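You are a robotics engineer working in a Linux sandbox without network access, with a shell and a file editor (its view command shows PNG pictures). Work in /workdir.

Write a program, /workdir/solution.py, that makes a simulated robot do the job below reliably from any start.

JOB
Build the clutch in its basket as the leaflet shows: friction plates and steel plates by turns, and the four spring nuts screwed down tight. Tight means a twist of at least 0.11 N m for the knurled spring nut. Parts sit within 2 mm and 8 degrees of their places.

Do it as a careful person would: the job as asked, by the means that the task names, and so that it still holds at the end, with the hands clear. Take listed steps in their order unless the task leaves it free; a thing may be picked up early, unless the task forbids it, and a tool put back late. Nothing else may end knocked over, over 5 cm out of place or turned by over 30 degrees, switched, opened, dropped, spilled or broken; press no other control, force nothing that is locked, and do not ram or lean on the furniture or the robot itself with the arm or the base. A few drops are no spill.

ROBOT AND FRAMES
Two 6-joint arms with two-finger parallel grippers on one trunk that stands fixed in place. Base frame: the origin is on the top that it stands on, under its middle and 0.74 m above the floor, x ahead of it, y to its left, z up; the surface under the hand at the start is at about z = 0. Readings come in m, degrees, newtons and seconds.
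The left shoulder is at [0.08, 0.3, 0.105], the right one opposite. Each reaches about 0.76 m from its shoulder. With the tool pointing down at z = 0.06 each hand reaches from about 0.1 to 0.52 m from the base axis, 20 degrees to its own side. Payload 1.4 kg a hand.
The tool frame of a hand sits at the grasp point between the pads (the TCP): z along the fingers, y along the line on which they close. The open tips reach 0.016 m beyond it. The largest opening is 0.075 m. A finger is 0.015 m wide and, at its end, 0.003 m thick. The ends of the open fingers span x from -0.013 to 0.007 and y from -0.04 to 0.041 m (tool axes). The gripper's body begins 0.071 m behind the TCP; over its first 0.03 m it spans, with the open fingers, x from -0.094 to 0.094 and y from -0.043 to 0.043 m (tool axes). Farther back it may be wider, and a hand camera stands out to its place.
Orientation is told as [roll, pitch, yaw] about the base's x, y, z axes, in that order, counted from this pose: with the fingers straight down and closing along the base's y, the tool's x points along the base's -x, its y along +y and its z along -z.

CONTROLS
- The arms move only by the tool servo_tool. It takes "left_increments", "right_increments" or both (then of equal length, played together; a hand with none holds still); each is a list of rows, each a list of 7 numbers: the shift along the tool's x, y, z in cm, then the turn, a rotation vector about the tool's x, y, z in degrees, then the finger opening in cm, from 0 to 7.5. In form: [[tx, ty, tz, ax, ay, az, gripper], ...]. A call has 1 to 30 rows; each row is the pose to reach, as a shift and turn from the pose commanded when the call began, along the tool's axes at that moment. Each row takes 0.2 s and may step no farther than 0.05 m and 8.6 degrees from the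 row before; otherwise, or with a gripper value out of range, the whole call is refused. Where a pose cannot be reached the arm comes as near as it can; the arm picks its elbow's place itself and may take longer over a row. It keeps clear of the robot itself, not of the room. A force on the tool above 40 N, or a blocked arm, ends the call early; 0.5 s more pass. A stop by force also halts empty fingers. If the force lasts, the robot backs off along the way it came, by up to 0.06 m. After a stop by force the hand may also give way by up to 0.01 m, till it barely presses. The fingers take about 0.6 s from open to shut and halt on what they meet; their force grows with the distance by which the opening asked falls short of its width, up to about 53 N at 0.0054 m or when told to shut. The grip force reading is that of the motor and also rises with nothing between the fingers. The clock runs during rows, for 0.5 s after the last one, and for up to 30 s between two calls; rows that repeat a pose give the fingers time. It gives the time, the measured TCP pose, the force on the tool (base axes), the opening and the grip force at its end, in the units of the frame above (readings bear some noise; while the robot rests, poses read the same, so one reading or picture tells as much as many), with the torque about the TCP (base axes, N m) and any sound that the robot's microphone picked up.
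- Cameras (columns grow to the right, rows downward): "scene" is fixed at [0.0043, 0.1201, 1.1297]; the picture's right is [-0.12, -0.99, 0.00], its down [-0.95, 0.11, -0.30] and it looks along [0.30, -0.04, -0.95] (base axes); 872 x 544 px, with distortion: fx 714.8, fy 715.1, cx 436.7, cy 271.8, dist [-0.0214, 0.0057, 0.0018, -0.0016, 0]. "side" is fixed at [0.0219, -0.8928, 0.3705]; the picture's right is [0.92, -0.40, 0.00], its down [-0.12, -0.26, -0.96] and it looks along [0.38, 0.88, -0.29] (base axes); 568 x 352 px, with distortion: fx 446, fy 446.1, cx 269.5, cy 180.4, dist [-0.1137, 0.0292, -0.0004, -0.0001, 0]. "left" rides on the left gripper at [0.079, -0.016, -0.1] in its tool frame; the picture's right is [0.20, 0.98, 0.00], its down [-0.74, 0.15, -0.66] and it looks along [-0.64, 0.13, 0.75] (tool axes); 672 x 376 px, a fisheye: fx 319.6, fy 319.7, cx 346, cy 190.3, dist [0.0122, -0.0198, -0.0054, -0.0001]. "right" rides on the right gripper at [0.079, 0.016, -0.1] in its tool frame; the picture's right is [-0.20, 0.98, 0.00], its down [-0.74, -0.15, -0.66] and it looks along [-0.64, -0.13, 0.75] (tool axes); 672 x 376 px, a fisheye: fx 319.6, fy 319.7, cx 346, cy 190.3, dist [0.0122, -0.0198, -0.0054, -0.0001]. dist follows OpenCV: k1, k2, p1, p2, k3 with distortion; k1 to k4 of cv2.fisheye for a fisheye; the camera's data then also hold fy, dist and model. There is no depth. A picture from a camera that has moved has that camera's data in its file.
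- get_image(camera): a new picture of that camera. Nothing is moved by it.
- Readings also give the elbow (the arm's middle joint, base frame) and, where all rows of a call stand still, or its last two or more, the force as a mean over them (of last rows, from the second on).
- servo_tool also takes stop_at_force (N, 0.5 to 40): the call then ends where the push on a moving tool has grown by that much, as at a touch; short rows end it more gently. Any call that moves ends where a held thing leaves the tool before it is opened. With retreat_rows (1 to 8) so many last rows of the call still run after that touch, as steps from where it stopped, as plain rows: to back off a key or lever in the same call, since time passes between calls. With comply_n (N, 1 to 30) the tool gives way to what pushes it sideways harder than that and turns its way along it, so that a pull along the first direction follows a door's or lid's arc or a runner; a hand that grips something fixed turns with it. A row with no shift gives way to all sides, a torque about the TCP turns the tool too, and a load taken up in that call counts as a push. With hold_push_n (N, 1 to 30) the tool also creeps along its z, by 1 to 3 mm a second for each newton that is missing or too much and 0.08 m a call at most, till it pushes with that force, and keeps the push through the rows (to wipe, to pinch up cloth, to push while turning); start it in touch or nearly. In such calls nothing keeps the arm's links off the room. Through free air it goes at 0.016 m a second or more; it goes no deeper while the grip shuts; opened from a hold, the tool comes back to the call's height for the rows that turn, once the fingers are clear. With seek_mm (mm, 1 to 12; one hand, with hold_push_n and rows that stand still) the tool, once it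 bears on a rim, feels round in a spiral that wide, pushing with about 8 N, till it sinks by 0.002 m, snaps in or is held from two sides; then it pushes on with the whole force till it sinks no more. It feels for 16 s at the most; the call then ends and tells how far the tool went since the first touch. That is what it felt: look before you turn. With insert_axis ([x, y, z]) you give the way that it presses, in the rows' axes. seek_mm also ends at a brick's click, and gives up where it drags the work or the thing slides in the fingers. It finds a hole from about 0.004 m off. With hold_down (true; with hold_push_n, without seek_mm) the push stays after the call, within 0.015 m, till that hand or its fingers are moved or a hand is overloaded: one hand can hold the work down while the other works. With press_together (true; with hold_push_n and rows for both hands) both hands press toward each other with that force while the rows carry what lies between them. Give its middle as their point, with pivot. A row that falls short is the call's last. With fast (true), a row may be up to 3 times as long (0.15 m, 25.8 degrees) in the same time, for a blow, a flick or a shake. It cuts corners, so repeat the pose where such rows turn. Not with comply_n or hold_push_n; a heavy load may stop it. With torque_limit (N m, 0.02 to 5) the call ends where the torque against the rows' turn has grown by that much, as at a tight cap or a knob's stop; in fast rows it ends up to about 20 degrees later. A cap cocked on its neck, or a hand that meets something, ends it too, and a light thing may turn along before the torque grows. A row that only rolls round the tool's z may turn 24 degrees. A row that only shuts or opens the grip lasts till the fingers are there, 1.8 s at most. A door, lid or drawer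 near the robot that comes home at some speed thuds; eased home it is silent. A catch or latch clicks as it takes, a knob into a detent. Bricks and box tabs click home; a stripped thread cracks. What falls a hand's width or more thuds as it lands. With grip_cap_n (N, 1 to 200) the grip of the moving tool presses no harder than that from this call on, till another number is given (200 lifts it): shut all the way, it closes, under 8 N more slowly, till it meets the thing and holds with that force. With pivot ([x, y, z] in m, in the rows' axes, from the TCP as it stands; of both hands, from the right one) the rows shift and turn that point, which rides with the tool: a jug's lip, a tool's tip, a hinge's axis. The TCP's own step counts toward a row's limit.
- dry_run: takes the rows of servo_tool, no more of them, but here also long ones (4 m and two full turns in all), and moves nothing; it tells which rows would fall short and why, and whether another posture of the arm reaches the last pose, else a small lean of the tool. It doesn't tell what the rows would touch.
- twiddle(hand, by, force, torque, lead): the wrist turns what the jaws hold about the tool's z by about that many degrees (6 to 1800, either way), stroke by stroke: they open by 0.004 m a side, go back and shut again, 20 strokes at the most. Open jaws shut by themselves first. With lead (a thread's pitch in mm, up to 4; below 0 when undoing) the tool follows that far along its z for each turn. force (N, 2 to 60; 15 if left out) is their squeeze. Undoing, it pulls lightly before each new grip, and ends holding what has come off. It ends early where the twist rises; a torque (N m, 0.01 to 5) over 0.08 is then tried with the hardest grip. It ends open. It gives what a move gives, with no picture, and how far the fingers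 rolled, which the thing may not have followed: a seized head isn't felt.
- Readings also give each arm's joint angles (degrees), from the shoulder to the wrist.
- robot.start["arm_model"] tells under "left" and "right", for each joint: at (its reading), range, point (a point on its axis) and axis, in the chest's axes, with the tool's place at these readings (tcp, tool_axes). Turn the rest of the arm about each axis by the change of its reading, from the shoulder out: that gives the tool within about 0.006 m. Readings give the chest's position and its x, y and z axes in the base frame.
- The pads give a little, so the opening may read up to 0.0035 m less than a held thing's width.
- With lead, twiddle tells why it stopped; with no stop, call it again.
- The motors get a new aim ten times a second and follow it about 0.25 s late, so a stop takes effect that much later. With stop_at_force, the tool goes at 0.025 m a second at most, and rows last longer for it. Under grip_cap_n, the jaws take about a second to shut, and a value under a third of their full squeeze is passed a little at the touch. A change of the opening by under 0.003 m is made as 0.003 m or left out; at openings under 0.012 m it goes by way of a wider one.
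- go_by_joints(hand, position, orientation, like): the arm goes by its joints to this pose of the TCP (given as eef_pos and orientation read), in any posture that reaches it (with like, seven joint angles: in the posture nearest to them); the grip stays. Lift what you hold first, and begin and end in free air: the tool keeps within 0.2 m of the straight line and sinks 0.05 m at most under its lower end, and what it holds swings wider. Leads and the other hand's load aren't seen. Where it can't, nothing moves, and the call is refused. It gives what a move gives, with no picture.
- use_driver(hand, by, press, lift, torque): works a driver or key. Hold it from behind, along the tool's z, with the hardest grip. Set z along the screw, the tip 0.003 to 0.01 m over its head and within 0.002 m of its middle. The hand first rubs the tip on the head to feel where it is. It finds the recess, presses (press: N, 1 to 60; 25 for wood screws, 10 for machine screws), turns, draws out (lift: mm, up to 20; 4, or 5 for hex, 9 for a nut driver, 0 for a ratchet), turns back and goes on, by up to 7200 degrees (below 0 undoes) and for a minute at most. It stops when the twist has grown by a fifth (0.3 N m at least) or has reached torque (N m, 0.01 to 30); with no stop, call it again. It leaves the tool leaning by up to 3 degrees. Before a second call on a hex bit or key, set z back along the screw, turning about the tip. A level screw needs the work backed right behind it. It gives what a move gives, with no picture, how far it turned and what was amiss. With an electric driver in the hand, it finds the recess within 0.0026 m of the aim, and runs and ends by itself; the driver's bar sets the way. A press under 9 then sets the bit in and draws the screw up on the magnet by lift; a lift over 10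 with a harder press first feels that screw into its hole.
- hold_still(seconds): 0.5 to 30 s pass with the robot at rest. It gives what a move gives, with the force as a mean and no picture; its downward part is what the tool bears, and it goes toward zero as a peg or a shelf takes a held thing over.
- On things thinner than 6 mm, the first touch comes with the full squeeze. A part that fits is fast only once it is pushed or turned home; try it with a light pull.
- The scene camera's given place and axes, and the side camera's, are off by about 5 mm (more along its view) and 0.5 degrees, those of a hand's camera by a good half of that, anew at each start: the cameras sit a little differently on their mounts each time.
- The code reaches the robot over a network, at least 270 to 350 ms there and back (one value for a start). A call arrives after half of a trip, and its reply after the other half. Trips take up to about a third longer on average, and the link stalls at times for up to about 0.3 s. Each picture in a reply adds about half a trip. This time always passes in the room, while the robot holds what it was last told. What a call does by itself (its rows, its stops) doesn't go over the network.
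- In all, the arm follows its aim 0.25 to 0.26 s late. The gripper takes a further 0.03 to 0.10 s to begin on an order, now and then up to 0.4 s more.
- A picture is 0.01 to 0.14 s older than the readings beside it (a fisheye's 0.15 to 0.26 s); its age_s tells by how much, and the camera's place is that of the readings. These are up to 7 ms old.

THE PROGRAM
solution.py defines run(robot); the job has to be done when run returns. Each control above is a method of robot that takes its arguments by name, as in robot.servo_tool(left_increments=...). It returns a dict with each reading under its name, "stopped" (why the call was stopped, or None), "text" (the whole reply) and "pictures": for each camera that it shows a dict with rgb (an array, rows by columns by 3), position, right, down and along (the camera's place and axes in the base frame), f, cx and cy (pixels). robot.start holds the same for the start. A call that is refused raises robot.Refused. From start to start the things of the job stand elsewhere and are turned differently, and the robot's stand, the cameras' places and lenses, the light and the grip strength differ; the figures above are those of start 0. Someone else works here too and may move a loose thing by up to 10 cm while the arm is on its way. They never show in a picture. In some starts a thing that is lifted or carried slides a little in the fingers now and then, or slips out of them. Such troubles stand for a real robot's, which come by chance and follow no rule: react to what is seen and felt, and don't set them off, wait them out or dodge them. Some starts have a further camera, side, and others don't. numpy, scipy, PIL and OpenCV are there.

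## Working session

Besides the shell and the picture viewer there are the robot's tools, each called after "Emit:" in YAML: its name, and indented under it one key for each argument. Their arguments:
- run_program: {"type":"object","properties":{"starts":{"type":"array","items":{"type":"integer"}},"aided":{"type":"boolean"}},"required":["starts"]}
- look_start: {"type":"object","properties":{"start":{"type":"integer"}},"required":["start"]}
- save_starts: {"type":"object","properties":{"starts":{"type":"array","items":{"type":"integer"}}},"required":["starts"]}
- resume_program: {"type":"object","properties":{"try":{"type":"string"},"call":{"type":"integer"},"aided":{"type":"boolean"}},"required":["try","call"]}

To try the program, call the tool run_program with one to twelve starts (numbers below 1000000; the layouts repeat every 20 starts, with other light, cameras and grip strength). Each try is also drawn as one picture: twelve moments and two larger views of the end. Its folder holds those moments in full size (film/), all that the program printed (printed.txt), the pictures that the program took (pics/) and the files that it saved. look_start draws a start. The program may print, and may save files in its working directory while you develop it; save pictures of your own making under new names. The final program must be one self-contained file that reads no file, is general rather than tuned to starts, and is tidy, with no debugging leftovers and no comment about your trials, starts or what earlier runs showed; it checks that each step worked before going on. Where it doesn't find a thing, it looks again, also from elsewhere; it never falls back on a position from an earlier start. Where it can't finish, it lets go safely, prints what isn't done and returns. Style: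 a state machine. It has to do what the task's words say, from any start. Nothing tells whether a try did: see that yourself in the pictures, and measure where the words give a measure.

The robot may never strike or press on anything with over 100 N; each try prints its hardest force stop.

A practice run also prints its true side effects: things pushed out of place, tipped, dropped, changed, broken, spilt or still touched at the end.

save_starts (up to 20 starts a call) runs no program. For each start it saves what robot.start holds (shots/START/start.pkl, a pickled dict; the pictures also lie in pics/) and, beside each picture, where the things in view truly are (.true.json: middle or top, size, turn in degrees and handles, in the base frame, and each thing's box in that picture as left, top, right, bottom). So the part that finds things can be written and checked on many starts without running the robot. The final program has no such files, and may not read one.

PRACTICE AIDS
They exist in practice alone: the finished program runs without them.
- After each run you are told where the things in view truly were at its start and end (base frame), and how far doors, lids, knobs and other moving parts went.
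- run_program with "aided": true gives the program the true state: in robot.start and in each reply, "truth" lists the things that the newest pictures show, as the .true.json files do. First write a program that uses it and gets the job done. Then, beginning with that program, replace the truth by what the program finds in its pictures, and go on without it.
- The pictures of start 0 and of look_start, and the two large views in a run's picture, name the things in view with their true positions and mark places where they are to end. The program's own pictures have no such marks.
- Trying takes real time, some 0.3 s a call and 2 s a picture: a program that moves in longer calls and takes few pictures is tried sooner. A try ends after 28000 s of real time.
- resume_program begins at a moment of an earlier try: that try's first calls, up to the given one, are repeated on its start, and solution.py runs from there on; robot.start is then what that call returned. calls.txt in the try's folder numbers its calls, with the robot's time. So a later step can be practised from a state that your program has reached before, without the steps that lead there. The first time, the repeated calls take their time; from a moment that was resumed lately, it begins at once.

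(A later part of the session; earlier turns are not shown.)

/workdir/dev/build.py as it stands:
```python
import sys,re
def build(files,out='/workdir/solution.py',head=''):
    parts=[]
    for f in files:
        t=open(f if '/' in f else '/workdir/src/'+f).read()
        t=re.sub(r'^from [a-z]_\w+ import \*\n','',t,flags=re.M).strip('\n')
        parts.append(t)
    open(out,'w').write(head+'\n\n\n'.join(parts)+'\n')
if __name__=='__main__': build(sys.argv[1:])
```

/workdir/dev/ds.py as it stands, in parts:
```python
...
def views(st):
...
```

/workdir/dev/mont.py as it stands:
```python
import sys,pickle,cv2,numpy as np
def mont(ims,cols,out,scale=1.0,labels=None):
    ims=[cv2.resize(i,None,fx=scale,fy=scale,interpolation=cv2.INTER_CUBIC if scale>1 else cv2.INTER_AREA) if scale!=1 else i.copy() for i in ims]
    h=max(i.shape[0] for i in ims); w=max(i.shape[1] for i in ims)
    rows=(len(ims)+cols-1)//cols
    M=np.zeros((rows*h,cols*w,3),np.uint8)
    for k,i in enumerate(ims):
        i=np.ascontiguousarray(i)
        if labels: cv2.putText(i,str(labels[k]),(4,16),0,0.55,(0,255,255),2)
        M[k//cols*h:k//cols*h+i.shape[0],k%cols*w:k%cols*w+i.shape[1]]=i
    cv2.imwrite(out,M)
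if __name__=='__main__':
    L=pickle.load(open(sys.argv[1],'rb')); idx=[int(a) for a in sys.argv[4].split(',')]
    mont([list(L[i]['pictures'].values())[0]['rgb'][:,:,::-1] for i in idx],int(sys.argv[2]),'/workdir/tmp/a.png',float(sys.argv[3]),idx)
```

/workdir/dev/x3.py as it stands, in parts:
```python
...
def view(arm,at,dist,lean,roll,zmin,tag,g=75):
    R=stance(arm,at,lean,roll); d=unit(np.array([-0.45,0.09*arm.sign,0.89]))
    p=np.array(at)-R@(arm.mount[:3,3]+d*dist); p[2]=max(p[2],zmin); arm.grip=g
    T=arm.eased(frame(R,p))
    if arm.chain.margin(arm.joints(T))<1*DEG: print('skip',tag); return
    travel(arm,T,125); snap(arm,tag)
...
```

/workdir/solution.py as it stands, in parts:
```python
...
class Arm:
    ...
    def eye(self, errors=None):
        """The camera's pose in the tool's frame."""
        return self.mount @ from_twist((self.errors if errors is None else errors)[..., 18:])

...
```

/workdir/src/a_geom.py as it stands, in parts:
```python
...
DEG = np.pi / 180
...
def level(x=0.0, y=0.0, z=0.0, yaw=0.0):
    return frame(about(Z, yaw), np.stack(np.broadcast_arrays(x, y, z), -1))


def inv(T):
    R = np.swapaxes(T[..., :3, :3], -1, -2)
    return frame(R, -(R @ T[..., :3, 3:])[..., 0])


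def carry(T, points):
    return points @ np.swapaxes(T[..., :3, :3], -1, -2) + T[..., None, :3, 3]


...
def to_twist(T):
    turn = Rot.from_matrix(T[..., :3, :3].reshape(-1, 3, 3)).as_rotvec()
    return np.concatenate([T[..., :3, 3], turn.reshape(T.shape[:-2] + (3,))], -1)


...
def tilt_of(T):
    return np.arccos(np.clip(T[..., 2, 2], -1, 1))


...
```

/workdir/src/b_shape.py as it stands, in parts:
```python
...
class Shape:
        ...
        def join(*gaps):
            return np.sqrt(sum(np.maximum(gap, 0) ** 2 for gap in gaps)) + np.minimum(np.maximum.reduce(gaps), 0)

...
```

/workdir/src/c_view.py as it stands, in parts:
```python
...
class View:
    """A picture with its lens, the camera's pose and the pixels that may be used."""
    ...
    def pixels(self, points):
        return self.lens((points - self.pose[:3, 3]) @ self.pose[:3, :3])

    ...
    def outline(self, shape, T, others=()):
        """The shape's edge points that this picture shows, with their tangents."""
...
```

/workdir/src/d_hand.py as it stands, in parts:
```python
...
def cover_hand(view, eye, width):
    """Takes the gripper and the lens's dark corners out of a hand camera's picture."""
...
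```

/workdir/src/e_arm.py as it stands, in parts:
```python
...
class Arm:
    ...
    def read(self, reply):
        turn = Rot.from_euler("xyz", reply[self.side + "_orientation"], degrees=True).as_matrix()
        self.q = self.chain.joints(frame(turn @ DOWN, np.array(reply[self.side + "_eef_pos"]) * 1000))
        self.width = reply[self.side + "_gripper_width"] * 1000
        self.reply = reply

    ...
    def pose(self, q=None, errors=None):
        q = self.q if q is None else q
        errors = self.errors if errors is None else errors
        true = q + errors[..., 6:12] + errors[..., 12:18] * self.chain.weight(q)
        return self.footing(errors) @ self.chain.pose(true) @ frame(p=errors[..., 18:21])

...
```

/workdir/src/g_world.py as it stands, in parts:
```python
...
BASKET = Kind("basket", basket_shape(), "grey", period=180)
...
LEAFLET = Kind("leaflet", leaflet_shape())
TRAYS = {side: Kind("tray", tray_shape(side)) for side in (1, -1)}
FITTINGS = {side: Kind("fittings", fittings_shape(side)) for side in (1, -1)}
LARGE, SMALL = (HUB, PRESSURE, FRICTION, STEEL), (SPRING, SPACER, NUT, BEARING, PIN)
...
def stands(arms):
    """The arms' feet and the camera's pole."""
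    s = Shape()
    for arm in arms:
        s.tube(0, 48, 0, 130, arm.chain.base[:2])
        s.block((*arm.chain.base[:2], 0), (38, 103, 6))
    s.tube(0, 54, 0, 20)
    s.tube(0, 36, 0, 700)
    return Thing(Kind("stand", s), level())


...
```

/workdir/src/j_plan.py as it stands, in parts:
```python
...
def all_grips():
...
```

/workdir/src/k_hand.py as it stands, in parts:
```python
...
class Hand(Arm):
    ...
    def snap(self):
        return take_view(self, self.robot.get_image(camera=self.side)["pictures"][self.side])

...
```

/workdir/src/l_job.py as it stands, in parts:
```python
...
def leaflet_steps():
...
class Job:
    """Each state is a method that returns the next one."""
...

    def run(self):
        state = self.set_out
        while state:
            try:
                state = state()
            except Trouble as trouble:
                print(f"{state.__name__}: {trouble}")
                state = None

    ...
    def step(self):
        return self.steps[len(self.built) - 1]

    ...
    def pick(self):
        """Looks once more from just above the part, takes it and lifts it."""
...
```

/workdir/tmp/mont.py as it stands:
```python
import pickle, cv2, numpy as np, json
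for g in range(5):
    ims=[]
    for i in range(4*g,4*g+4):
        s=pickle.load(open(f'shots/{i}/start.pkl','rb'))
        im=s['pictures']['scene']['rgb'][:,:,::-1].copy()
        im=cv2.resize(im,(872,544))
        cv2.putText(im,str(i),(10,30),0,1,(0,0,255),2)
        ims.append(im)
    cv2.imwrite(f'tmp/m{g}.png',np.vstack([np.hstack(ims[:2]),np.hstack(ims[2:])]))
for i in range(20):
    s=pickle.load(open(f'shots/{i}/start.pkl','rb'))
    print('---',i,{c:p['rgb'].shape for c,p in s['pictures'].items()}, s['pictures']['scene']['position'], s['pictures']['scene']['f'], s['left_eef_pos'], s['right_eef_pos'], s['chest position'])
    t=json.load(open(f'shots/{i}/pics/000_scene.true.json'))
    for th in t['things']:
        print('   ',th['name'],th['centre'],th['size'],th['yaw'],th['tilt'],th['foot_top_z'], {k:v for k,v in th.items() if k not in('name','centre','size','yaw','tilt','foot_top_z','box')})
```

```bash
    rob,L,truth=dataset(st); t0=time.time(); J=Job(rob); print(st,'init %.1f'%(time.time()-t0),{k.name:len(g) for k,g in J.grips.items()})
    for a in J.hands:
        at=np.array([20,a.sign*540,170.]); a.q=a.joints(a.eased(frame(a.facing(at,10),at))); a.parked=True; a.errors=CAL[st][0][a.side]
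    J.lay_out(Scene(L[0]['pic'],np.eye(4),J.hands))
    for t in J.loose(*SMALL):
        r=min([r for r in truth if NAMES[r['name']] is t.kind],key=lambda r:norm(np.array(r['centre'])*1000-t.at),default=None)
        tl=r['tilt'] if r and norm(np.array(r['centre'])*1000-t.at)<25 else 0
        T=level(*t.at[:2],0,.7)@frame(about(Y,tl*DEG)); on=min(tr.distance(t.at*[1,1,0]) for tr in J.of_kind(*TRAYS.values()))<0
        t.pose=shifted(T,Z*(9*on*(tl<5 or tl>85)-carry(T,t.kind.hull)[:,2].min())); t.close=True
    while len(J.built)<=len(J.steps):
        J.choose(); t0=time.time()
        try:
            J.plan(); m=J.move; g=inv(m.grip)
            print('  %-14s %5s %s cost %.1f pick tilt %2.0f at %s place tilt %2.0f drop %.0f gap %.0f w %.0f held %s  %.1fs'%(J.part.kind.name,m.arm.side,'final' if J.final else 'ASIDE',m.cost,tilt(m.pick@m.grip),J.part.at.round(),tilt(m.goal@m.grip),m.goal[2,3]-J.seat()[2,3],m.gap,m.width,g[:3,3].round(1),time.time()-t0))
        except Trouble as e: print('  ',e,time.time()-t0)
        J.part.pose=J.seat(); J.built.append(J.part)
E
python3 tmp/t.py 0 10
```

```text
0 init 0.2 {'spacer': 1316, 'hub': 166, 'friction plate': 544, 'steel plate': 278, 'pressure plate': 750, 'bearing': 701, 'pin': 695, 'spring': 862, 'nut': 799}
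  spacer          left final cost 1.4 pick tilt 10 at [557. 346.   4.] place tilt 10 drop 1 gap 6 w 32 held [ 2. -0. 14.]  1.8s
  hub             left final cost 0.1 pick tilt 10 at [460.  80.  -0.] place tilt 10 drop 1 gap 4 w 68 held [ 8.2  0.  56.3]  0.1s
  friction plate  left final cost 1.3 pick tilt  0 at [279. 487.  17.] place tilt  0 drop 24 gap 3 w 18 held [  0.  -51.   13.5]  2.4s
  steel plate    right final cost 0.9 pick tilt  0 at [ 291. -173.   17.] place tilt  0 drop 22 gap 6 w 15 held [ 0.  45.7 13. ]  2.1s
  friction plate  left final cost 1.8 pick tilt 10 at [274. 342.  17.] place tilt 10 drop 20 gap 3 w 18 held [-0.3 51.  14.5]  3.2s
  steel plate    right final cost 0.9 pick tilt  0 at [ 294. -317.   17.] place tilt  0 drop 17 gap 6 w 15 held [ 0.  45.7 13. ]  1.4s
  friction plate  left final cost 1.4 pick tilt  0 at [418. 338.  17.] place tilt  0 drop 14 gap 3 w 18 held [ 0.  51.  13.5]  2.5s
  steel plate    right final cost 0.9 pick tilt  0 at [ 435. -170.   17.] place tilt  0 drop 12 gap 6 w 15 held [ 0.  45.7 13. ]  1.5s
  friction plate  left final cost 1.3 pick tilt  0 at [423. 482.  17.] place tilt  0 drop 9 gap 3 w 18 held [  0.  -51.   13.5]  2.1s
  pressure plate right final cost 0.5 pick tilt 16 at [ 436. -389.   17.] place tilt 20 drop 1 gap 6 w 35 held [ 5.8 -0.  27. ]  0.9s
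  bearing         left final cost 2.2 pick tilt 10 at [490. -14.   6.] place tilt 10 drop 2 gap 6 w 26 held [-4. -0. 16.]  3.2s
  pin             left final cost 0.2 pick tilt  0 at [318. -42.  13.] place tilt  0 drop 0 gap 6 w 15 held [-0.  -0.  15.5]  0.5s
  spring          left final cost 0.1 pick tilt 10 at [196.  67.  10.] place tilt 10 drop 1 gap 6 w 16 held [ 0. -0. 10.]  0.6s
  spring          left final cost 0.2 pick tilt  0 at [311. 220.  19.] place tilt  0 drop 1 gap 6 w 16 held [ 2. -0.  8.]  0.4s
  spring          left final cost 0.1 pick tilt 10 at [383. 222.  19.] place tilt 10 drop 1 gap 6 w 16 held [ 0. -0. 10.]  0.7s
  spring          left final cost 0.2 pick tilt 10 at [219. 232.  19.] place tilt 10 drop 1 gap 6 w 16 held [ 0. -0. 10.]  0.4s
  nut             left final cost 0.5 pick tilt  0 at [280. -94.  15.] place tilt  0 drop 4 gap 6 w 20 held [-0. -0. 12.]  1.1s
  nut             left final cost 0.5 pick tilt  0 at [339. -74.  15.] place tilt  0 drop 4 gap 6 w 20 held [-0. -0. 12.]  1.6s
  nut             left final cost 0.7 pick tilt 10 at [ 136. -124.    6.] place tilt 10 drop 4 gap 6 w 20 held [ 2. -0. 12.]  1.2s
  nut             left final cost 0.6 pick tilt  0 at [384. -74.  15.] place tilt  0 drop 4 gap 6 w 20 held [-0. -0. 12.]  0.9s
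10 init 0.2 {'spacer': 1316, 'hub': 166, 'friction plate': 544, 'steel plate': 278, 'pressure plate': 750, 'bearing': 701, 'pin': 695, 'spring': 862, 'nut': 799}
  spacer          left final cost 1.1 pick tilt  0 at [448. 162.   4.] place tilt  0 drop 1 gap 6 w 32 held [-0. -0. 13.]  2.1s
  hub             left final cost 0.0 pick tilt  0 at [460.  51.   0.] place tilt  0 drop 1 gap 4 w 68 held [-0. -0. 57.]  0.0s
  friction plate  left final cost 1.3 pick tilt  0 at [280. 488.  17.] place tilt  0 drop 24 gap 3 w 18 held [ 0.  51.  13.5]  2.3s
  steel plate    right final cost 0.7 pick tilt  0 at [ 281. -181.   17.] place tilt  0 drop 21 gap 6 w 15 held [  0.  -45.7  14. ]  1.5s
  friction plate  left final cost 1.3 pick tilt  0 at [406. 328.  17.] place tilt  0 drop 19 gap 3 w 18 held [  0.  -51.   13.5]  2.4s
  steel plate    right final cost 0.7 pick tilt  0 at [ 281. -325.   17.] place tilt  0 drop 16 gap 6 w 15 held [  0.  -45.7  14. ]  1.0s
  friction plate  left final cost 1.6 pick tilt  0 at [263. 346.  17.] place tilt  0 drop 14 gap 3 w 18 held [  0.  -51.   13.5]  2.8s
  steel plate    right final cost 0.7 pick tilt  0 at [ 425. -181.   17.] place tilt  0 drop 11 gap 6 w 15 held [  0.  -45.7  14. ]  1.1s
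  friction plate  left final cost 1.4 pick tilt  0 at [423. 471.  17.] place tilt  0 drop 9 gap 3 w 18 held [ 0.  51.  13.5]  2.4s
  pressure plate right final cost 0.5 pick tilt 17 at [ 435. -372.   17.] place tilt 20 drop 1 gap 6 w 35 held [ 5.8 -0.  27. ]  1.1s
  bearing        right final cost 2.2 pick tilt 10 at [ 560. -240.    6.] place tilt 10 drop 2 gap 6 w 26 held [-4. -0. 16.]  1.6s
  pin            right final cost 0.5 pick tilt 10 at [ 453. -271.   22.] place tilt 10 drop 0 gap 6 w 15 held [-5.  -0.  15.4]  0.5s
  spring          left final cost 0.0 pick tilt  0 at [331. 236.  19.] place tilt  0 drop 1 gap 6 w 16 held [-0. -0. 10.]  0.2s
  spring          left final cost 0.1 pick tilt nan at [301. 243.  19.] place tilt  0 drop 1 gap 6 w 16 held [-0. -0. 10.]  0.3s
  spring          left final cost 0.5 pick tilt 10 at [255. 249.  19.] place tilt 10 drop 1 gap 6 w 16 held [-0. -0. 10.]  0.6s
  spring         right ASIDE cost 3.0 pick tilt 40 at [164. 248.   8.] place tilt 38 drop -72 gap 6 w 16 held [-2. -0. 14.]  1.2s
  nut             left final cost 0.4 pick tilt  0 at [284. -84.  15.] place tilt  0 drop 4 gap 6 w 20 held [-0. -0. 12.]  1.5s
  nut             left final cost 0.4 pick tilt  0 at [163. -92.   6.] place tilt  0 drop 4 gap 6 w 20 held [-0. -0. 12.]  1.4s
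  nut             left final cost 0.4 pick tilt  0 at [330. -83.  15.] place tilt  0 drop 4 gap 6 w 20 held [-0. -0. 12.]  1.6s
  nut             left final cost 0.4 pick tilt  0 at [372. -97.  15.] place tilt  0 drop 4 gap 6 w 20 held [-0. -0. 12.]  1.3s/workdir/tmp/t.py:7: RuntimeWarning: invalid value encountered in arccos
  def tilt(T): return np.arccos(-T[2,2])/DEG
```

```bash
cd /workdir; sed -i 's/s.tube(0, 48, 0, 130, arm.chain.base\[:2\])/s.tube(0, 50, 0, 400, arm.chain.base[:2])/' src/g_world.py
cat > dev/trace.py <<'E'
# ======== development only ========
import pickle, base64, zlib, time as _time, traceback
np.set_printoptions(suppress=True,linewidth=200,precision=1)
KINDS={k.name:k for k in (BASKET,LEAFLET,*LARGE,*SMALL)}; KINDS.update({'tray%d'%s:TRAYS[s] for s in TRAYS}); KINDS.update({'fit%d'%s:FITTINGS[s] for s in TRAYS})
KEYS={id(k):n for n,k in KINDS.items()}
class Proxy:
    def __init__(s,r,n=0): s.r,s.n,s.t,s.start,s.Refused,s.pics=r,n,0,r.start,r.Refused,0
    def __getattr__(s,name):
        def call(**k):
            s.n+=1; a=getattr(s.r,name)(**k); s.t=a.get('time',s.t)
            if a.get('stopped') or 'sound' in a or name in('twiddle',): say('    [%d %s] %s | %s'%(s.n,name,a.get('stopped'),a.get('sound')))
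            return a
        return call
def encode(job):
    table={}
    def enc(o):
        if id(o) in KEYS: return ('K',KEYS[id(o)])
        if isinstance(o,Proxy): return ('R',)
        if isinstance(o,(View,Scene)): return ('V',None)
        if isinstance(o,(list,dict,tuple)) or hasattr(o,'__dict__'):
            if id(o) not in table:
                table[id(o)]=None; keep.append(o)
                table[id(o)]=(('list',[enc(v) for v in o]) if isinstance(o,(list,tuple)) else ('dict',{k:enc(v) for k,v in o.items() if k not in('pictures','truth')}) if isinstance(o,dict)
                    else (type(o).__name__,{k:enc(v) for k,v in o.__dict__.items() if k not in('grips','steps')}))
            return ('O',id(o))
        return ('V',o)
    keep=[]; root=enc(job); return pickle.dumps((root,table))
def decode(data,robot):
    root,table=pickle.loads(data); made={}
    def dec(e):
        if e[0]=='K': return KINDS[e[1]]
        if e[0]=='R': return robot
        if e[0]=='V': return e[1]
        if e[1] not in made:
            c,body=table[e[1]]
            if c=='list': o=made[e[1]]=[]; o+=[dec(v) for v in body]
            elif c=='dict': o=made[e[1]]={}; o.update({k:dec(v) for k,v in body.items()})
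            else: o=made[e[1]]=object.__new__(globals()[c]); o.__dict__.update({k:dec(v) for k,v in body.items()})
        return made[e[1]]
    job=dec(root); job.steps,job.grips=leaflet_steps(),all_grips(); return job
LINES=[]; FITS=[]; VIEWS=[]; STATES=[]; NOW={}
def say(*a): LINES.append(' '.join(map(str,a)))
_View=View.__init__
def _init(s,p):
    _View(s,p); s.no=len(VIEWS); VIEWS.append(dict({k:v for k,v in p.items() if k!='rgb'},call=NOW['robot'].n,state=NOW.get('state'),png=cv2.imencode('.png',p['rgb'])[1]))
View.__init__=_init
def _note(view,kind,f,guess,others=()):
    VIEWS[view.no].update(pose=view.pose,q=getattr(view,'q',None),width=getattr(view,'width',None),eye=view.arm.eye() if hasattr(view,'arm') else None)
    FITS.append((view.no,KEYS[id(kind)],f.pose,f.score,guess,[(next((n for n,k in KINDS.items() if k.shape is s),None),T) for s,T in others]))
_ml,_ms=measure_large,measure_small
def measure_large(kind,guess,view,*a,**k):
    f=_ml(kind,guess,view,*a,**k); _note(view,kind,f,guess,k.get('others',())); d=to_twist(inv(guess)@f.pose)
    if NOW['state']!='calibrate': say('    v%d %s %.2f n%d d %s %s'%(view.no,kind.name[:8],f.score,f.count,f.pose[:3,3]-guess[:3,3],d[3:]/DEG))
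    return f
def measure_small(kind,near,views,*a,**k):
    f=_ms(kind,near,views,*a,**k)
    for v in views: _note(v,kind,f,level(*near))
    say('    v%d %s %.2f at %s tilt %.0f'%(views[0].no,kind.name,f.score,f.pose[:3,3],tilt_of(f.pose)/DEG)); return f
def _lean(T): return np.arccos(np.clip(-T[2,2],-1,1))/DEG
def _wrap(name):
    inner=getattr(Job,name)
    def state(self):
        r=NOW['robot']; NOW['state']=name; STATES.append((r.n,name,len(self.built),zlib.compress(encode(self)))); t0=_time.process_time()
        say('%d t%.0f %s'%(r.n,r.t,name), (self.step.kind.name+' #%d'%len(self.built)) if name=='choose' and len(self.built)<=len(self.steps) else '')
        if name=='choose' and len(self.built)>=STOP_AT: return None
        try: nxt=inner(self)
        except Trouble as e: say('  TROUBLE',e); raise
        h=getattr(self,'hand',None)
        if name=='plan' and hasattr(self,'move') and self.move.arm: m=self.move; say('    %s %s cost %.1f at %s tilt %.0f lean %.0f/%.0f goal z %.0f gap %.0f held %s %.0fs'%(m.arm.side,'final' if self.final else 'ASIDE',m.cost,m.pick[:3,3],tilt_of(m.pick)/DEG,_lean(m.pick@m.grip),_lean(m.goal@m.grip),m.goal[2,3],m.gap,inv(m.grip)[:3,3],_time.process_time()-t0))
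        if name in('pick','align') and h.load: say('    width %.1f held %s'%(h.width,h.held[:3,3]))
        if name=='lower': say('    lag %.1f'%getattr(self,'lag',0))
        if name=='check' and hasattr(self,'miss'): say('    MISS',self.miss[:3],self.miss[3:]/DEG)
        return nxt
    state.__name__=name; setattr(Job,name,state)
import re as _re
for _n in STATE_NAMES: _wrap(_n)
def run(robot):
    r=NOW['robot']=Proxy(robot,RESUME[0] if RESUME else 0)
    try:
        if RESUME:
            job=decode(zlib.decompress(base64.b64decode(RESUME[2])),r); NOW['state']=RESUME[1]
            if 'experiment' in globals(): experiment(job)
            else: job.run(getattr(job,RESUME[1]))
        else: Job(r).run()
    except Exception: say(traceback.format_exc()); print(traceback.format_exc()[-700:])
    open('trace.txt','w').write('\n'.join(LINES)+'\n'); pickle.dump(dict(fits=FITS,views=VIEWS,states=STATES),open('trace.pkl','wb'))
E
cat > dev/mk.py <<'E'
"""mk.py [stop=N] [resume=RUN:call] [exp=file] | final"""
import sys,glob,os,re,pickle,base64; sys.path.insert(0,'/workdir/dev')
from build import build
files=sorted(os.path.basename(f) for f in glob.glob('/workdir/src/?_*.py'))
o=dict(a.split('=') for a in sys.argv[1:] if '=' in a)
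head=open('/workdir/src/head.txt').read() if os.path.exists('/workdir/src/head.txt') else ''
if 'final' in sys.argv: build(files,head=head); sys.exit()
src=''.join(open('/workdir/src/'+f).read() for f in files if f>='l')
names=sorted(set(re.findall(r'(?:return|else|state =|state=|or) self\.(\w+)\b(?![(.\[])',src))&set(re.findall(r'def (\w+)\(self\):',src))-set(re.findall(r'@property\n\s+def (\w+)',src)))
res=None
if 'resume' in o:
    run,call=o['resume'].split(':'); S=pickle.load(open(glob.glob(f'/workdir/runs/{run}*/trace.pkl')[0],'rb'))['states']
    s=next(s for s in S if s[0]==int(call) and s[1]==o.get('state',s[1])); res=(s[0],o.get('goto',s[1]),base64.b64encode(s[3]).decode()); print('resume at',s[:3])
open('/workdir/tmp/cfg.py','w').write(f"STOP_AT={o.get('stop',99)}\nSTATE_NAMES={names}\nRESUME={res!r}\n"+(open(o['exp']).read() if 'exp' in o else ''))
build(files+['/workdir/tmp/cfg.py','/workdir/dev/trace.py']); print(names)
E
cat > dev/show.py <<'E'
"""show.py RUN views [cols] [scale] [full|raw]: pictures with the fits drawn in"""
import sys,glob,pickle; sys.path[:0]=['/workdir/src','/workdir/dev']
from l_job import *
from mont import mont
np.set_printoptions(suppress=True,linewidth=200,precision=2)
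KINDS={k.name:k for k in (BASKET,LEAFLET,*LARGE,*SMALL)}
def load(run): return pickle.load(open(glob.glob(f'/workdir/runs/{run}'+('' if 'start' in run else '*')+'/trace.pkl')[0],'rb'))
def getview(D,n):
    p=dict(D['views'][n]); p['rgb']=cv2.imdecode(p['png'],1); v=View(p)
    if 'pose' in p: v.pose=p['pose']
    if p.get('eye') is not None: cover_hand(v,p['eye'],p['width']); v.width=p['width']; v.eye=p['eye']
    return v
def render(D,n,scale=2,mode='',items=None):
    v=getview(D,n); im=cv2.resize((255*(v.rgb[:,:,::-1]/255.)**.7).astype(np.uint8),None,fx=scale,fy=scale,interpolation=cv2.INTER_CUBIC)
    F=[(KINDS[f[1]].shape,f[2],[(KINDS[a].shape,T) for a,T in f[5] if a in KINDS]) for f in D['fits'] if f[0]==n] if items is None else items
    for (sh,T,oth),col in zip(F if 'raw' not in mode else [],[(0,0,255),(0,255,0),(255,255,0),(255,0,255),(0,255,255)]*9):
        for p in (v.pixels(carry(T,v.outline(sh,T,oth)[0]))+.5)*scale-.5: cv2.circle(im,(int(round(p[0])),int(round(p[1]))),1 if scale>=2 else 0,col,-1)
    if 'full' not in mode and v.fisheye:
        box=(260,60,440,240) if 'tight' in mode else (190,10,510,290); im=im[int(box[1]*scale):int(box[3]*scale),int(box[0]*scale):int(box[2]*scale)]
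    return im
if __name__=='__main__':
    ims=[];lab=[]
    for spec in sys.argv[1].split('+'):
        run,idx=spec.split(':'); D=load(run)
        for n in map(int,idx.split(',')): ims.append(render(D,n,float(sys.argv[3]) if len(sys.argv)>3 else 2,' '.join(sys.argv[4:]))); lab.append('%d %s'%(n,D['views'][n]['state']))
    mont(ims,int(sys.argv[2]) if len(sys.argv)>2 else 3,'/workdir/tmp/a.png',labels=lab)
E
python3 - <<'E'
p='/workdir/src/l_job.py'; t=open(p).read()
t=t.replace('''    def run(self):
        state = self.set_out
''','''    def run(self, state=None):
        state = state or self.set_out
''')
open(p,'w').write(t)
E
python3 dev/mk.py
```

```text
['align', 'calibrate', 'check', 'choose', 'inspect', 'lower', 'pick', 'plan', 'set_aside', 'set_out', 'survey']
```

Emit:
run_program:
  starts: [0,1]

```text
start 0: the program ran to its end; ended at 235 s after 88 calls; force stops 0; side effects: none; picture: runs/011_start0/film.png
truly, at the start (base frame, m): clutch basket middle [0.31, 0.06, 0.035], turned -90.0 degrees; hub spacer middle [0.568, 0.337, 0.004], turned 127.0 degrees; clutch hub middle [0.466, 0.07, 0.032], turned -87.0 degrees; friction plate middle [0.286, 0.476, 0.019], turned -92.0 degrees; steel plate middle [0.296, -0.182, 0.018], turned -89.0 degrees; friction plate middle [0.28, 0.332, 0.019], turned -92.0 degrees; steel plate middle [0.298, -0.326, 0.018], turned -89.0 degrees; friction plate middle [0.43, 0.471, 0.019], turned -92.0 degrees; steel plate middle [0.44, -0.18, 0.018], turned -89.0 degrees; friction plate middle [0.424, 0.327, 0.019], turned -92.0 degrees; red pressure plate middle [0.441, -0.401, 0.021], turned -87.0 degrees; lifter bearing middle [0.497, -0.023, 0.006], turned -103.0 degrees; lifter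 pin middle [0.322, -0.05, 0.013], turned -128.0 degrees; clutch spring middle [0.224, 0.222, 0.02], turned -34.0 degrees; clutch spring middle [0.203, 0.059, 0.011], turned 91.0 degrees; clutch spring middle [0.315, 0.21, 0.02], turned -26.0 degrees
truly, at the end (base frame, m): clutch basket middle [0.31, 0.06, 0.035], turned -90.0 degrees; hub spacer middle [0.31, 0.06, 0.036], turned -11.0 degrees; clutch hub middle [0.462, 0.07, 0.032], turned -87.0 degrees; friction plate middle [0.286, 0.476, 0.019], turned -92.0 degrees; steel plate middle [0.296, -0.182, 0.018], turned -89.0 degrees; friction plate middle [0.28, 0.332, 0.019], turned -92.0 degrees; steel plate middle [0.298, -0.326, 0.018], turned -89.0 degrees; friction plate middle [0.43, 0.471, 0.019], turned -92.0 degrees; steel plate middle [0.44, -0.18, 0.018], turned -89.0 degrees; friction plate middle [0.424, 0.327, 0.019], turned -92.0 degrees; red pressure plate middle [0.441, -0.401, 0.021], turned -87.0 degrees; lifter bearing middle [0.497, -0.023, 0.006], turned -103.0 degrees; lifter pin middle [0.322, -0.05, 0.013], turned -128.0 degrees; clutch spring middle [0.224, 0.222, 0.02], turned -34.0 degrees; clutch spring middle [0.203, 0.059, 0.011], turned 91.0 degrees; clutch spring middle [0.387, 0.212, 0.02], turned -138.0 degrees
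pick: the left arm stopped short: stopped in row 9 (left hand): the held thing left the tool; the commanded pose is now the measured one

start 1: the program ran to its end; ended at 166 s after 63 calls; force stops 0; side effects: none; picture: runs/011_start1/film.png
truly, at the start (base frame, m): clutch basket middle [0.305, -0.037, 0.035], turned -91.0 degrees; hub spacer middle [0.101, 0.032, 0.004], turned 13.0 degrees; clutch hub middle [0.466, 0.004, 0.032], turned -92.0 degrees; friction plate middle [0.289, 0.35, 0.019], turned -92.0 degrees; steel plate middle [0.263, -0.316, 0.018], turned -92.0 degrees; friction plate middle [0.284, 0.206, 0.019], turned -92.0 degrees; steel plate middle [0.259, -0.459, 0.018], turned -92.0 degrees; friction plate middle [0.433, 0.344, 0.019], turned -92.0 degrees; steel plate middle [0.407, -0.32, 0.018], turned -92.0 degrees; friction plate middle [0.428, 0.2, 0.019], turned -92.0 degrees; red pressure plate middle [0.424, -0.442, 0.027], turned -101.0 degrees; lifter bearing middle [0.407, -0.222, 0.015], turned -92.0 degrees; lifter pin middle [0.207, -0.217, 0.022], turned -13.0 degrees; clutch spring middle [0.185, 0.04, 0.011], turned -53.0 degrees; clutch spring middle [0.283, 0.108, 0.02], turned -92.0 degrees; clutch spring middle [0.321, 0.064, 0.011], turned -12.0 degrees
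truly, at the end (base frame, m): clutch basket middle [0.305, -0.037, 0.035], turned -91.0 degrees; hub spacer middle [0.101, 0.032, 0.004], turned 13.0 degrees; clutch hub middle [0.466, 0.004, 0.032], turned -92.0 degrees; friction plate middle [0.289, 0.35, 0.019], turned -92.0 degrees; steel plate middle [0.263, -0.316, 0.018], turned -92.0 degrees; friction plate middle [0.284, 0.206, 0.019], turned -92.0 degrees; steel plate middle [0.259, -0.459, 0.018], turned -92.0 degrees; friction plate middle [0.433, 0.344, 0.019], turned -92.0 degrees; steel plate middle [0.407, -0.32, 0.018], turned -92.0 degrees; friction plate middle [0.428, 0.2, 0.019], turned -92.0 degrees; red pressure plate middle [0.424, -0.442, 0.027], turned -101.0 degrees; lifter bearing middle [0.407, -0.222, 0.015], turned -92.0 degrees; lifter pin middle [0.207, -0.217, 0.022], turned -13.0 degrees; clutch spring middle [0.185, 0.04, 0.011], turned -53.0 degrees; clutch spring middle [0.283, 0.108, 0.02], turned -92.0 degrees; clutch spring middle [0.321, 0.064, 0.011], turned -12.0 degrees
pick: the fingers missed the spacer
```

```bash
cd /workdir; cat runs/011_start0/trace.txt runs/011_start1/trace.txt; tail -12 runs/011_start0/calls.txt | cut -c1-220
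```

```text
0 t0 set_out 
7 t17 calibrate 
48 t127 choose spacer #1
48 t127 inspect 
    v20 spacer 0.59 at [579.7 331.    3.4] tilt 1
53 t146 plan 
    left final cost 2.0 at [579.7 331.    4. ] tilt 0 lean 20/20 goal z 37 gap 6 held [ 2. -0. 14.] 2s
53 t146 pick 
    v22 spacer 0.68 n99 d [ 0.7  3.2 -0. ] [ 0.3 -0.7  0. ]
    width 30.7 held [ 2.  -0.  15.1]
61 t168 align 
    v23 spacer 0.62 n72 d [ 0.5 -2.2  0.2] [ 0.4 -0.1  0. ]
    v23 basket 0.67 n396 d [-0.3 -1.1 -0.1] [ 0.1  0.1 -0.1]
    v24 spacer 0.64 n72 d [0.  0.2 0.2] [0.2 0.4 0. ]
    v24 basket 0.66 n411 d [ 0.9 -0.4 -0.3] [0.2 0.1 0.1]
    width 30.7 held [-0.   0.  15.6]
68 t183 lower 
    lag 1.2
72 t194 check 
    v26 basket 0.70 n448 d [ 0.2 -0.1  0.4] [ 0.2 -0.1 -0.1]
    v26 spacer 0.60 n52 d [-0.1 -0.3 -1.6] [-0.2  1.7 -0. ]
    MISS [-0.3  0.1 -1.6] [-0.2  1.7 -0. ]
75 t199 survey 
79 t209 choose hub #2
79 t209 inspect 
    v28 hub 0.58 n262 d [ 0.4 -3.1 -0.1] [ 0.2  0.5 -0.2]
81 t217 plan 
    left final cost 0.1 at [473.7  65.6  -0.2] tilt 1 lean 10/10 goal z 41 gap 4 held [ 8.2  0.  56.3] 0s
81 t217 pick 
    v29 hub 0.56 n401 d [ 0.2  1.5 -0.1] [-0.  -0.1 -0.1]
    [88 servo_tool] stopped in row 9 (left hand): the held thing left the tool; the commanded pose is now the measured one | None
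  TROUBLE the left arm stopped short: stopped in row 9 (left hand): the held thing left the tool; the commanded pose is now the measured one
0 t0 set_out 
7 t16 calibrate 
51 t129 choose spacer #1
51 t129 inspect 
    v20 spacer 0.76 at [99.9 36.2  4.7] tilt 1
56 t147 plan 
    left final cost 1.1 at [99.9 36.2  4. ] tilt 0 lean 0/0 goal z 37 gap 6 held [-0. -0. 13.] 4s
56 t147 pick 
    v22 spacer 0.70 n100 d [ 1.9 -0.  -0. ] [0.3 0.3 0. ]
  TROUBLE the fingers missed the spacer
77 207.8 s servo_tool
78 208.9 s servo_tool
79 209.3 s get_image
80 217.1 s servo_tool
81 217.4 s get_image
82 223.2 s servo_tool
83 223.6 s get_image
84 225.7 s servo_tool
85 228.3 s servo_tool
86 229.8 s servo_tool
87 231.7 s servo_tool
88 234.9 s servo_tool
```

```bash
cd /workdir; ls runs/011_start0 runs/011_start0/film; python3 dev/show.py 011_start0:22,24,25,26,29+011_start1:22 3 2; python3 - <<'E'
import sys; sys.path.insert(0,'/workdir/dev')
from show import *
import zlib
D=load('011_start1'); print([(s[0],s[1]) for s in D['states']])
E
cat runs/011_start1/printed.txt; tail -8 runs/011_start1/calls.txt
```

```text
runs/011_start0:
calls.txt
film
film.png
pics
printed.txt
solution.py
trace.pkl
trace.txt

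runs/011_start0/film:
00_0s.png
01_17s.png
02_25s.png
03_47s.png
04_71s.png
05_86s.png
06_111s.png
07_126s.png
08_145s.png
09_177s.png
10_201s.png
11_235s.png
[(0, 'set_out'), (7, 'calibrate'), (51, 'choose'), (51, 'inspect'), (56, 'plan'), (56, 'pick')]
pick: the fingers missed the spacer
56 147.5 s get_image
57 154.4 s servo_tool
58 158.3 s servo_tool
59 158.6 s get_image
60 160.6 s servo_tool
61 162.2 s servo_tool
62 163.7 s servo_tool
63 165.4 s servo_tool
```

View /workdir/runs/011_start1/film.png

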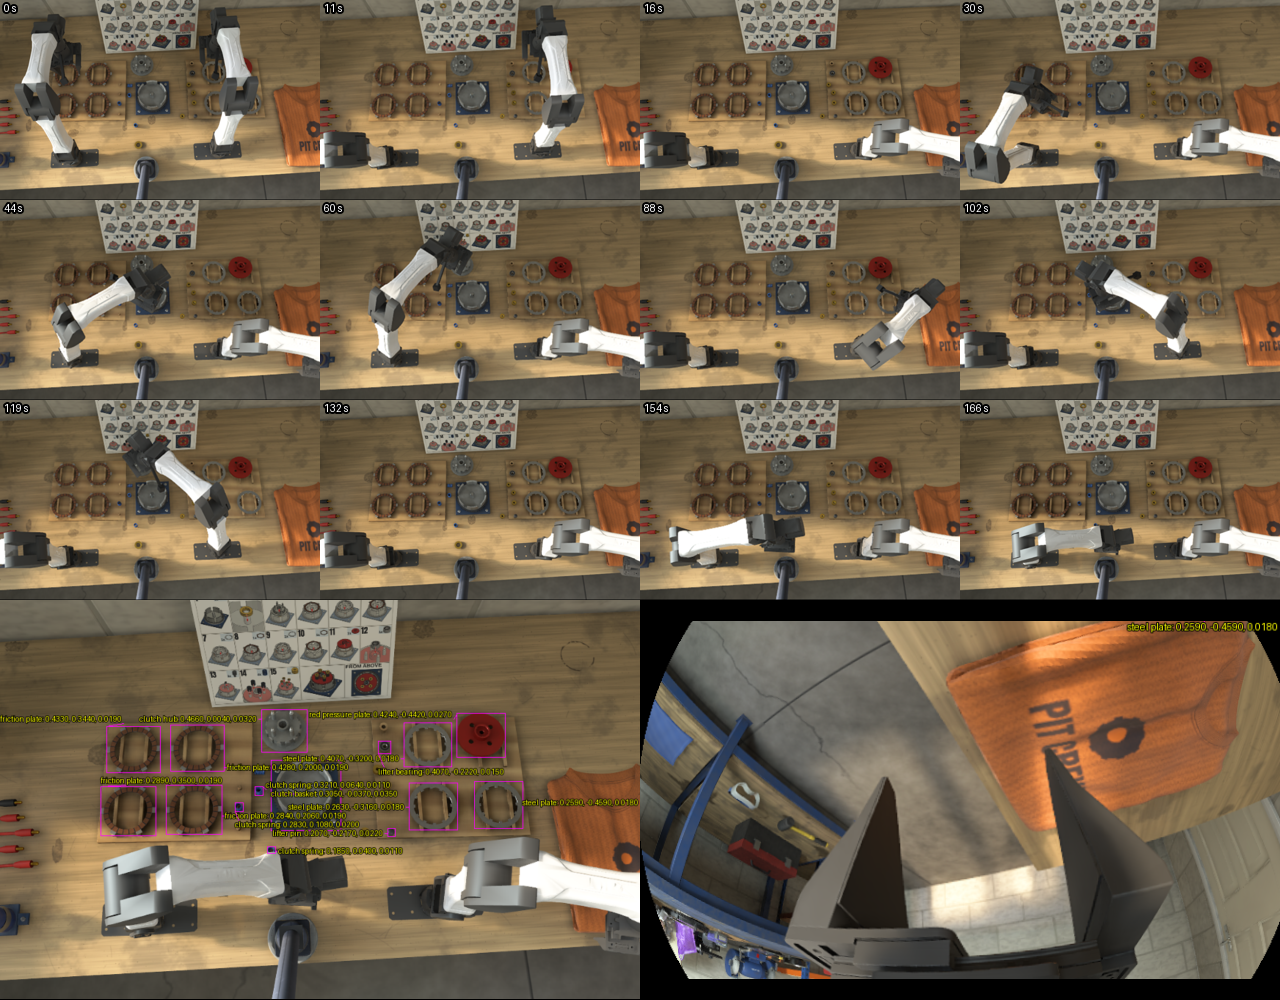

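View /workdir/tmp/a.png

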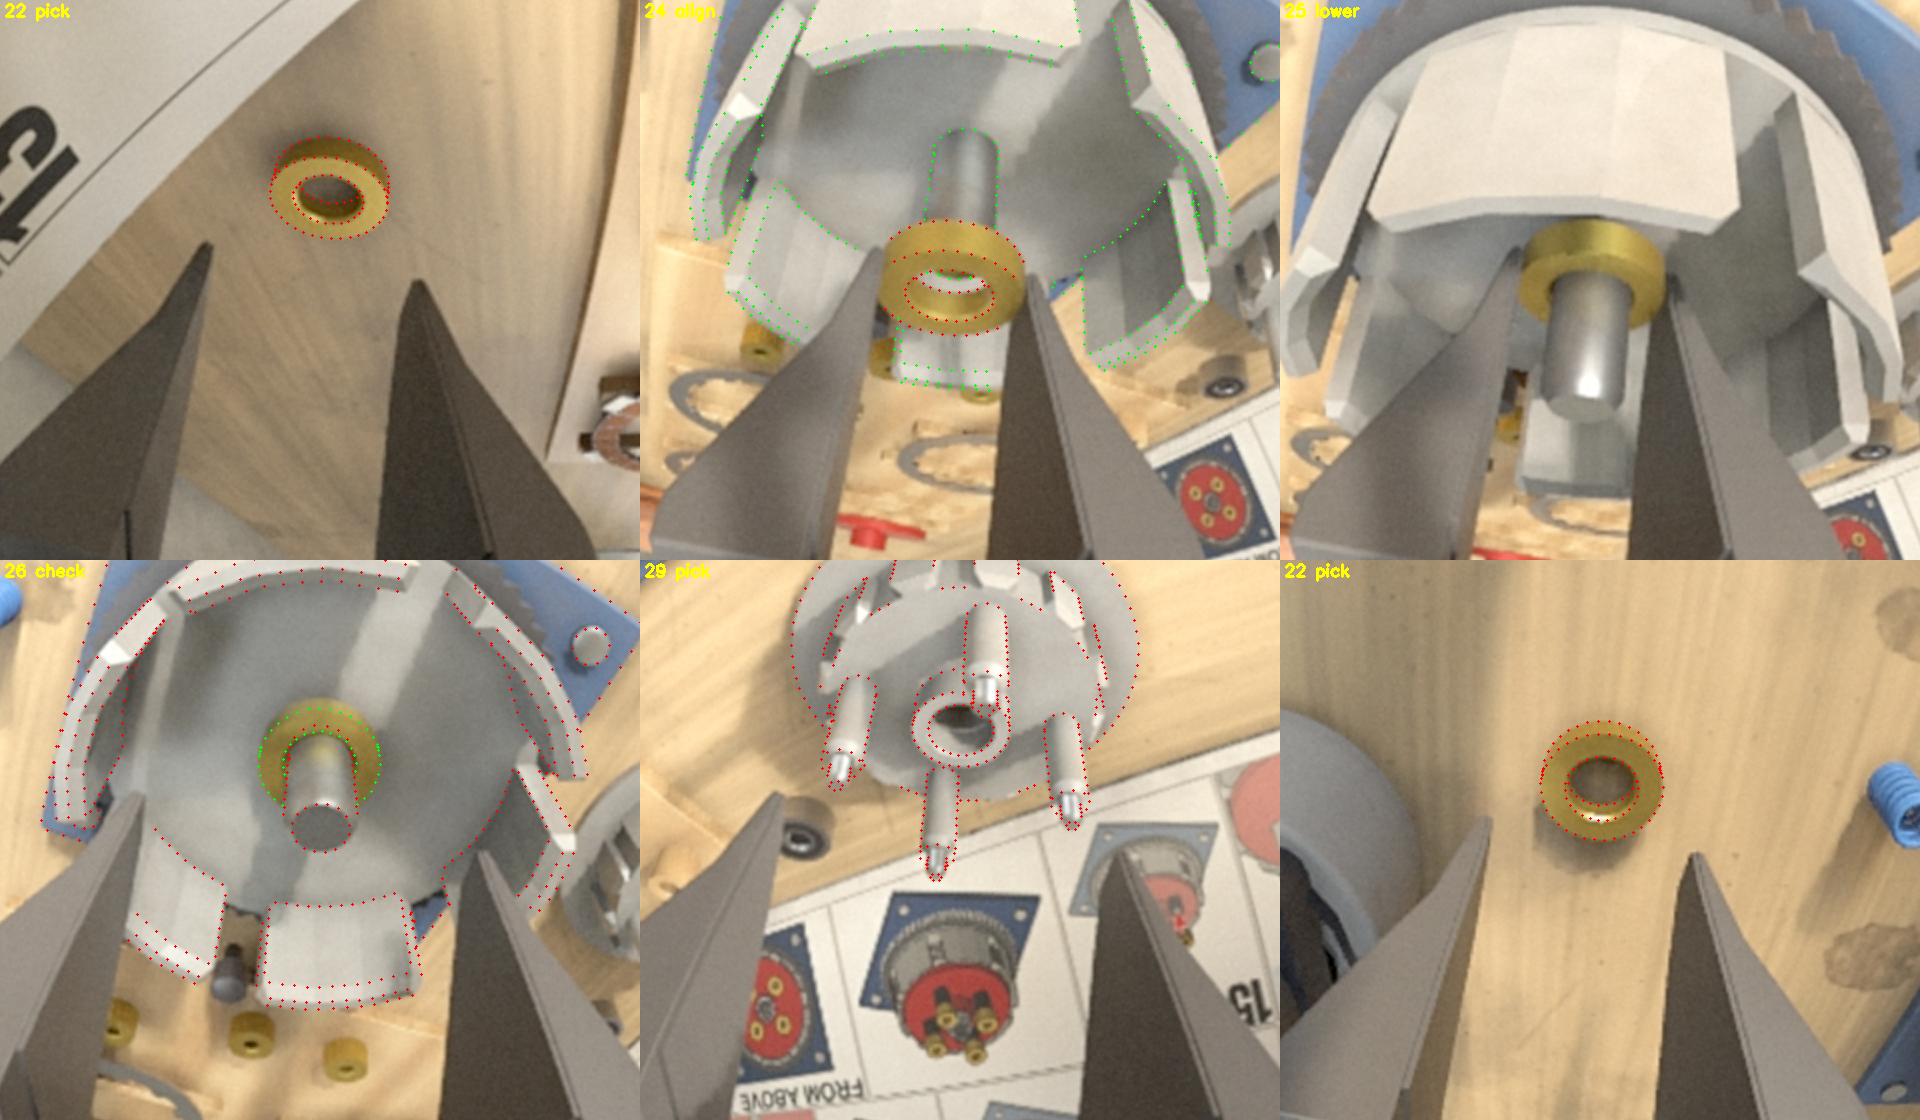

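```bash
cd /workdir; python3 - <<'E'
p='dev/trace.py'; t=open(p).read()
t=t.replace('''            return a
        return call''','''            if 'left_eef_pos' in a:
                side=k.get('hand') or ('left' if 'left_increments' in k else 'right'); g=lambda n:a[side+'_'+n]
                CALLS.append('%d t%.1f %s %s %s rows %d grip %s pos %s ori %s w %.1f ff %.0f F %s M %s %s'%(s.n,s.t,NOW.get('state'),name,side,len(k.get(side+'_increments',[])),k.get(side+'_increments',[[0]])[-1][-1],np.array(g('eef_pos'))*1e3,g('orientation'),g('gripper_width')*1e3,g('finger_force'),g('wrist_force'),g('torque'),a['text'] if name=='twiddle' else ''))
            return a
        return call''').replace("LINES=[];","CALLS=[]; LINES=[];").replace("    open('trace.txt'","    open('moves.txt','w').write('\\n'.join(CALLS)+'\\n'); open('trace.txt'")
open(p,'w').write(t)
E
cat > tmp/e.py <<'E'
def experiment(job):
    hand=job.hand; sq=hand.squeeze
    def squeeze(w):
        hand.snap(); r=sq(w); hand.snap(); return r
    hand.squeeze=squeeze
    try: job.pick()
    except Trouble as e: say(e)
    hand.snap(); print('\n'.join(CALLS))
E
python3 dev/mk.py resume=011_start0:81 state=pick exp=tmp/e.py
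```

```text
resume at (81, 'pick', 2)
['align', 'calibrate', 'check', 'choose', 'inspect', 'lower', 'pick', 'plan', 'set_aside', 'set_out', 'survey']
```

Emit:
resume_program:
  try: "011_start0"
  call: 81

```text
start 0: the program ran to its end; ended at 236 s after 10 calls; force stops 0; side effects: clutch hub is still touched; picture: runs/012_start0/film.png
truly, at the start (base frame, m): clutch basket middle [0.31, 0.06, 0.035], turned -90.0 degrees; hub spacer middle [0.568, 0.337, 0.004], turned 127.0 degrees; clutch hub middle [0.466, 0.07, 0.032], turned -87.0 degrees; friction plate middle [0.286, 0.476, 0.019], turned -92.0 degrees; steel plate middle [0.296, -0.182, 0.018], turned -89.0 degrees; friction plate middle [0.28, 0.332, 0.019], turned -92.0 degrees; steel plate middle [0.298, -0.326, 0.018], turned -89.0 degrees; friction plate middle [0.43, 0.471, 0.019], turned -92.0 degrees; steel plate middle [0.44, -0.18, 0.018], turned -89.0 degrees; friction plate middle [0.424, 0.327, 0.019], turned -92.0 degrees; red pressure plate middle [0.441, -0.401, 0.021], turned -87.0 degrees; lifter bearing middle [0.497, -0.023, 0.006], turned -103.0 degrees; lifter pin middle [0.322, -0.05, 0.013], turned -128.0 degrees; clutch spring middle [0.224, 0.222, 0.02], turned -34.0 degrees; clutch spring middle [0.203, 0.059, 0.011], turned 91.0 degrees; clutch spring middle [0.315, 0.21, 0.02], turned -26.0 degrees
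truly, at the end (base frame, m): clutch basket middle [0.31, 0.06, 0.035], turned -90.0 degrees; hub spacer middle [0.31, 0.06, 0.036], turned -11.0 degrees; clutch hub middle [0.462, 0.071, 0.032], turned -87.0 degrees; friction plate middle [0.286, 0.476, 0.019], turned -92.0 degrees; steel plate middle [0.296, -0.182, 0.018], turned -89.0 degrees; friction plate middle [0.28, 0.332, 0.019], turned -92.0 degrees; steel plate middle [0.298, -0.326, 0.018], turned -89.0 degrees; friction plate middle [0.43, 0.471, 0.019], turned -92.0 degrees; steel plate middle [0.44, -0.18, 0.018], turned -89.0 degrees; friction plate middle [0.424, 0.327, 0.019], turned -92.0 degrees; red pressure plate middle [0.441, -0.401, 0.021], turned -87.0 degrees; lifter bearing middle [0.497, -0.023, 0.006], turned -103.0 degrees; lifter pin middle [0.322, -0.05, 0.013], turned -128.0 degrees; clutch spring middle [0.224, 0.222, 0.02], turned -34.0 degrees; clutch spring middle [0.203, 0.059, 0.011], turned 91.0 degrees; clutch spring middle [0.387, 0.212, 0.02], turned -138.0 degrees
82 t223.3 pick servo_tool left rows 23 grip 7.5 pos [462.5  78.1  90.5] ori [0.1, -11.1, -41.3] w 74.6 ff 0 F [-4.5, 4.3, -1.9] M [-0.02, -0.01, 0.06] 
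84 t225.7 pick servo_tool left rows 5 grip 7.5 pos [464.   78.7  76. ] ori [-0.5, -6.4, -41.6] w 74.6 ff 0 F [0.4, -0.6, 0.4] M [-0.01, 0.04, 0.0] 
85 t228.4 pick servo_tool left rows 9 grip 7.5 pos [465.8  75.   61.5] ori [-0.5, -6.9, -41.7] w 74.6 ff 0 F [0.9, 0.1, 1.6] M [0.04, 0.03, -0.01] 
87 t230.3 pick servo_tool left rows 2 grip 7.0 pos [465.1  75.   55.3] ori [-0.6, -6.4, -41.3] w 70.0 ff 0 F [-0.9, 1.1, 0.0] M [0.02, -0.01, 0.01] 
88 t232.2 pick servo_tool left rows 4 grip 0.0 pos [465.3  74.9  55.5] ori [-0.6, -6.3, -41.3] w 67.0 ff 53 F [-3.4, 2.7, -0.3] M [-0.04, -0.17, -0.01] 
90 t235.4 pick servo_tool left rows 9 grip 0.0 pos [463.2  77.   71.3] ori [-0.1, -8.9, -41.2] w 62.7 ff 53 F [7.1, -2.2, -1.7] M [0.05, 0.05, 0.01]
```

```bash
cd /workdir; python3 dev/show.py 012:1,2,3 3 2 raw
```

```text
(no output)
```

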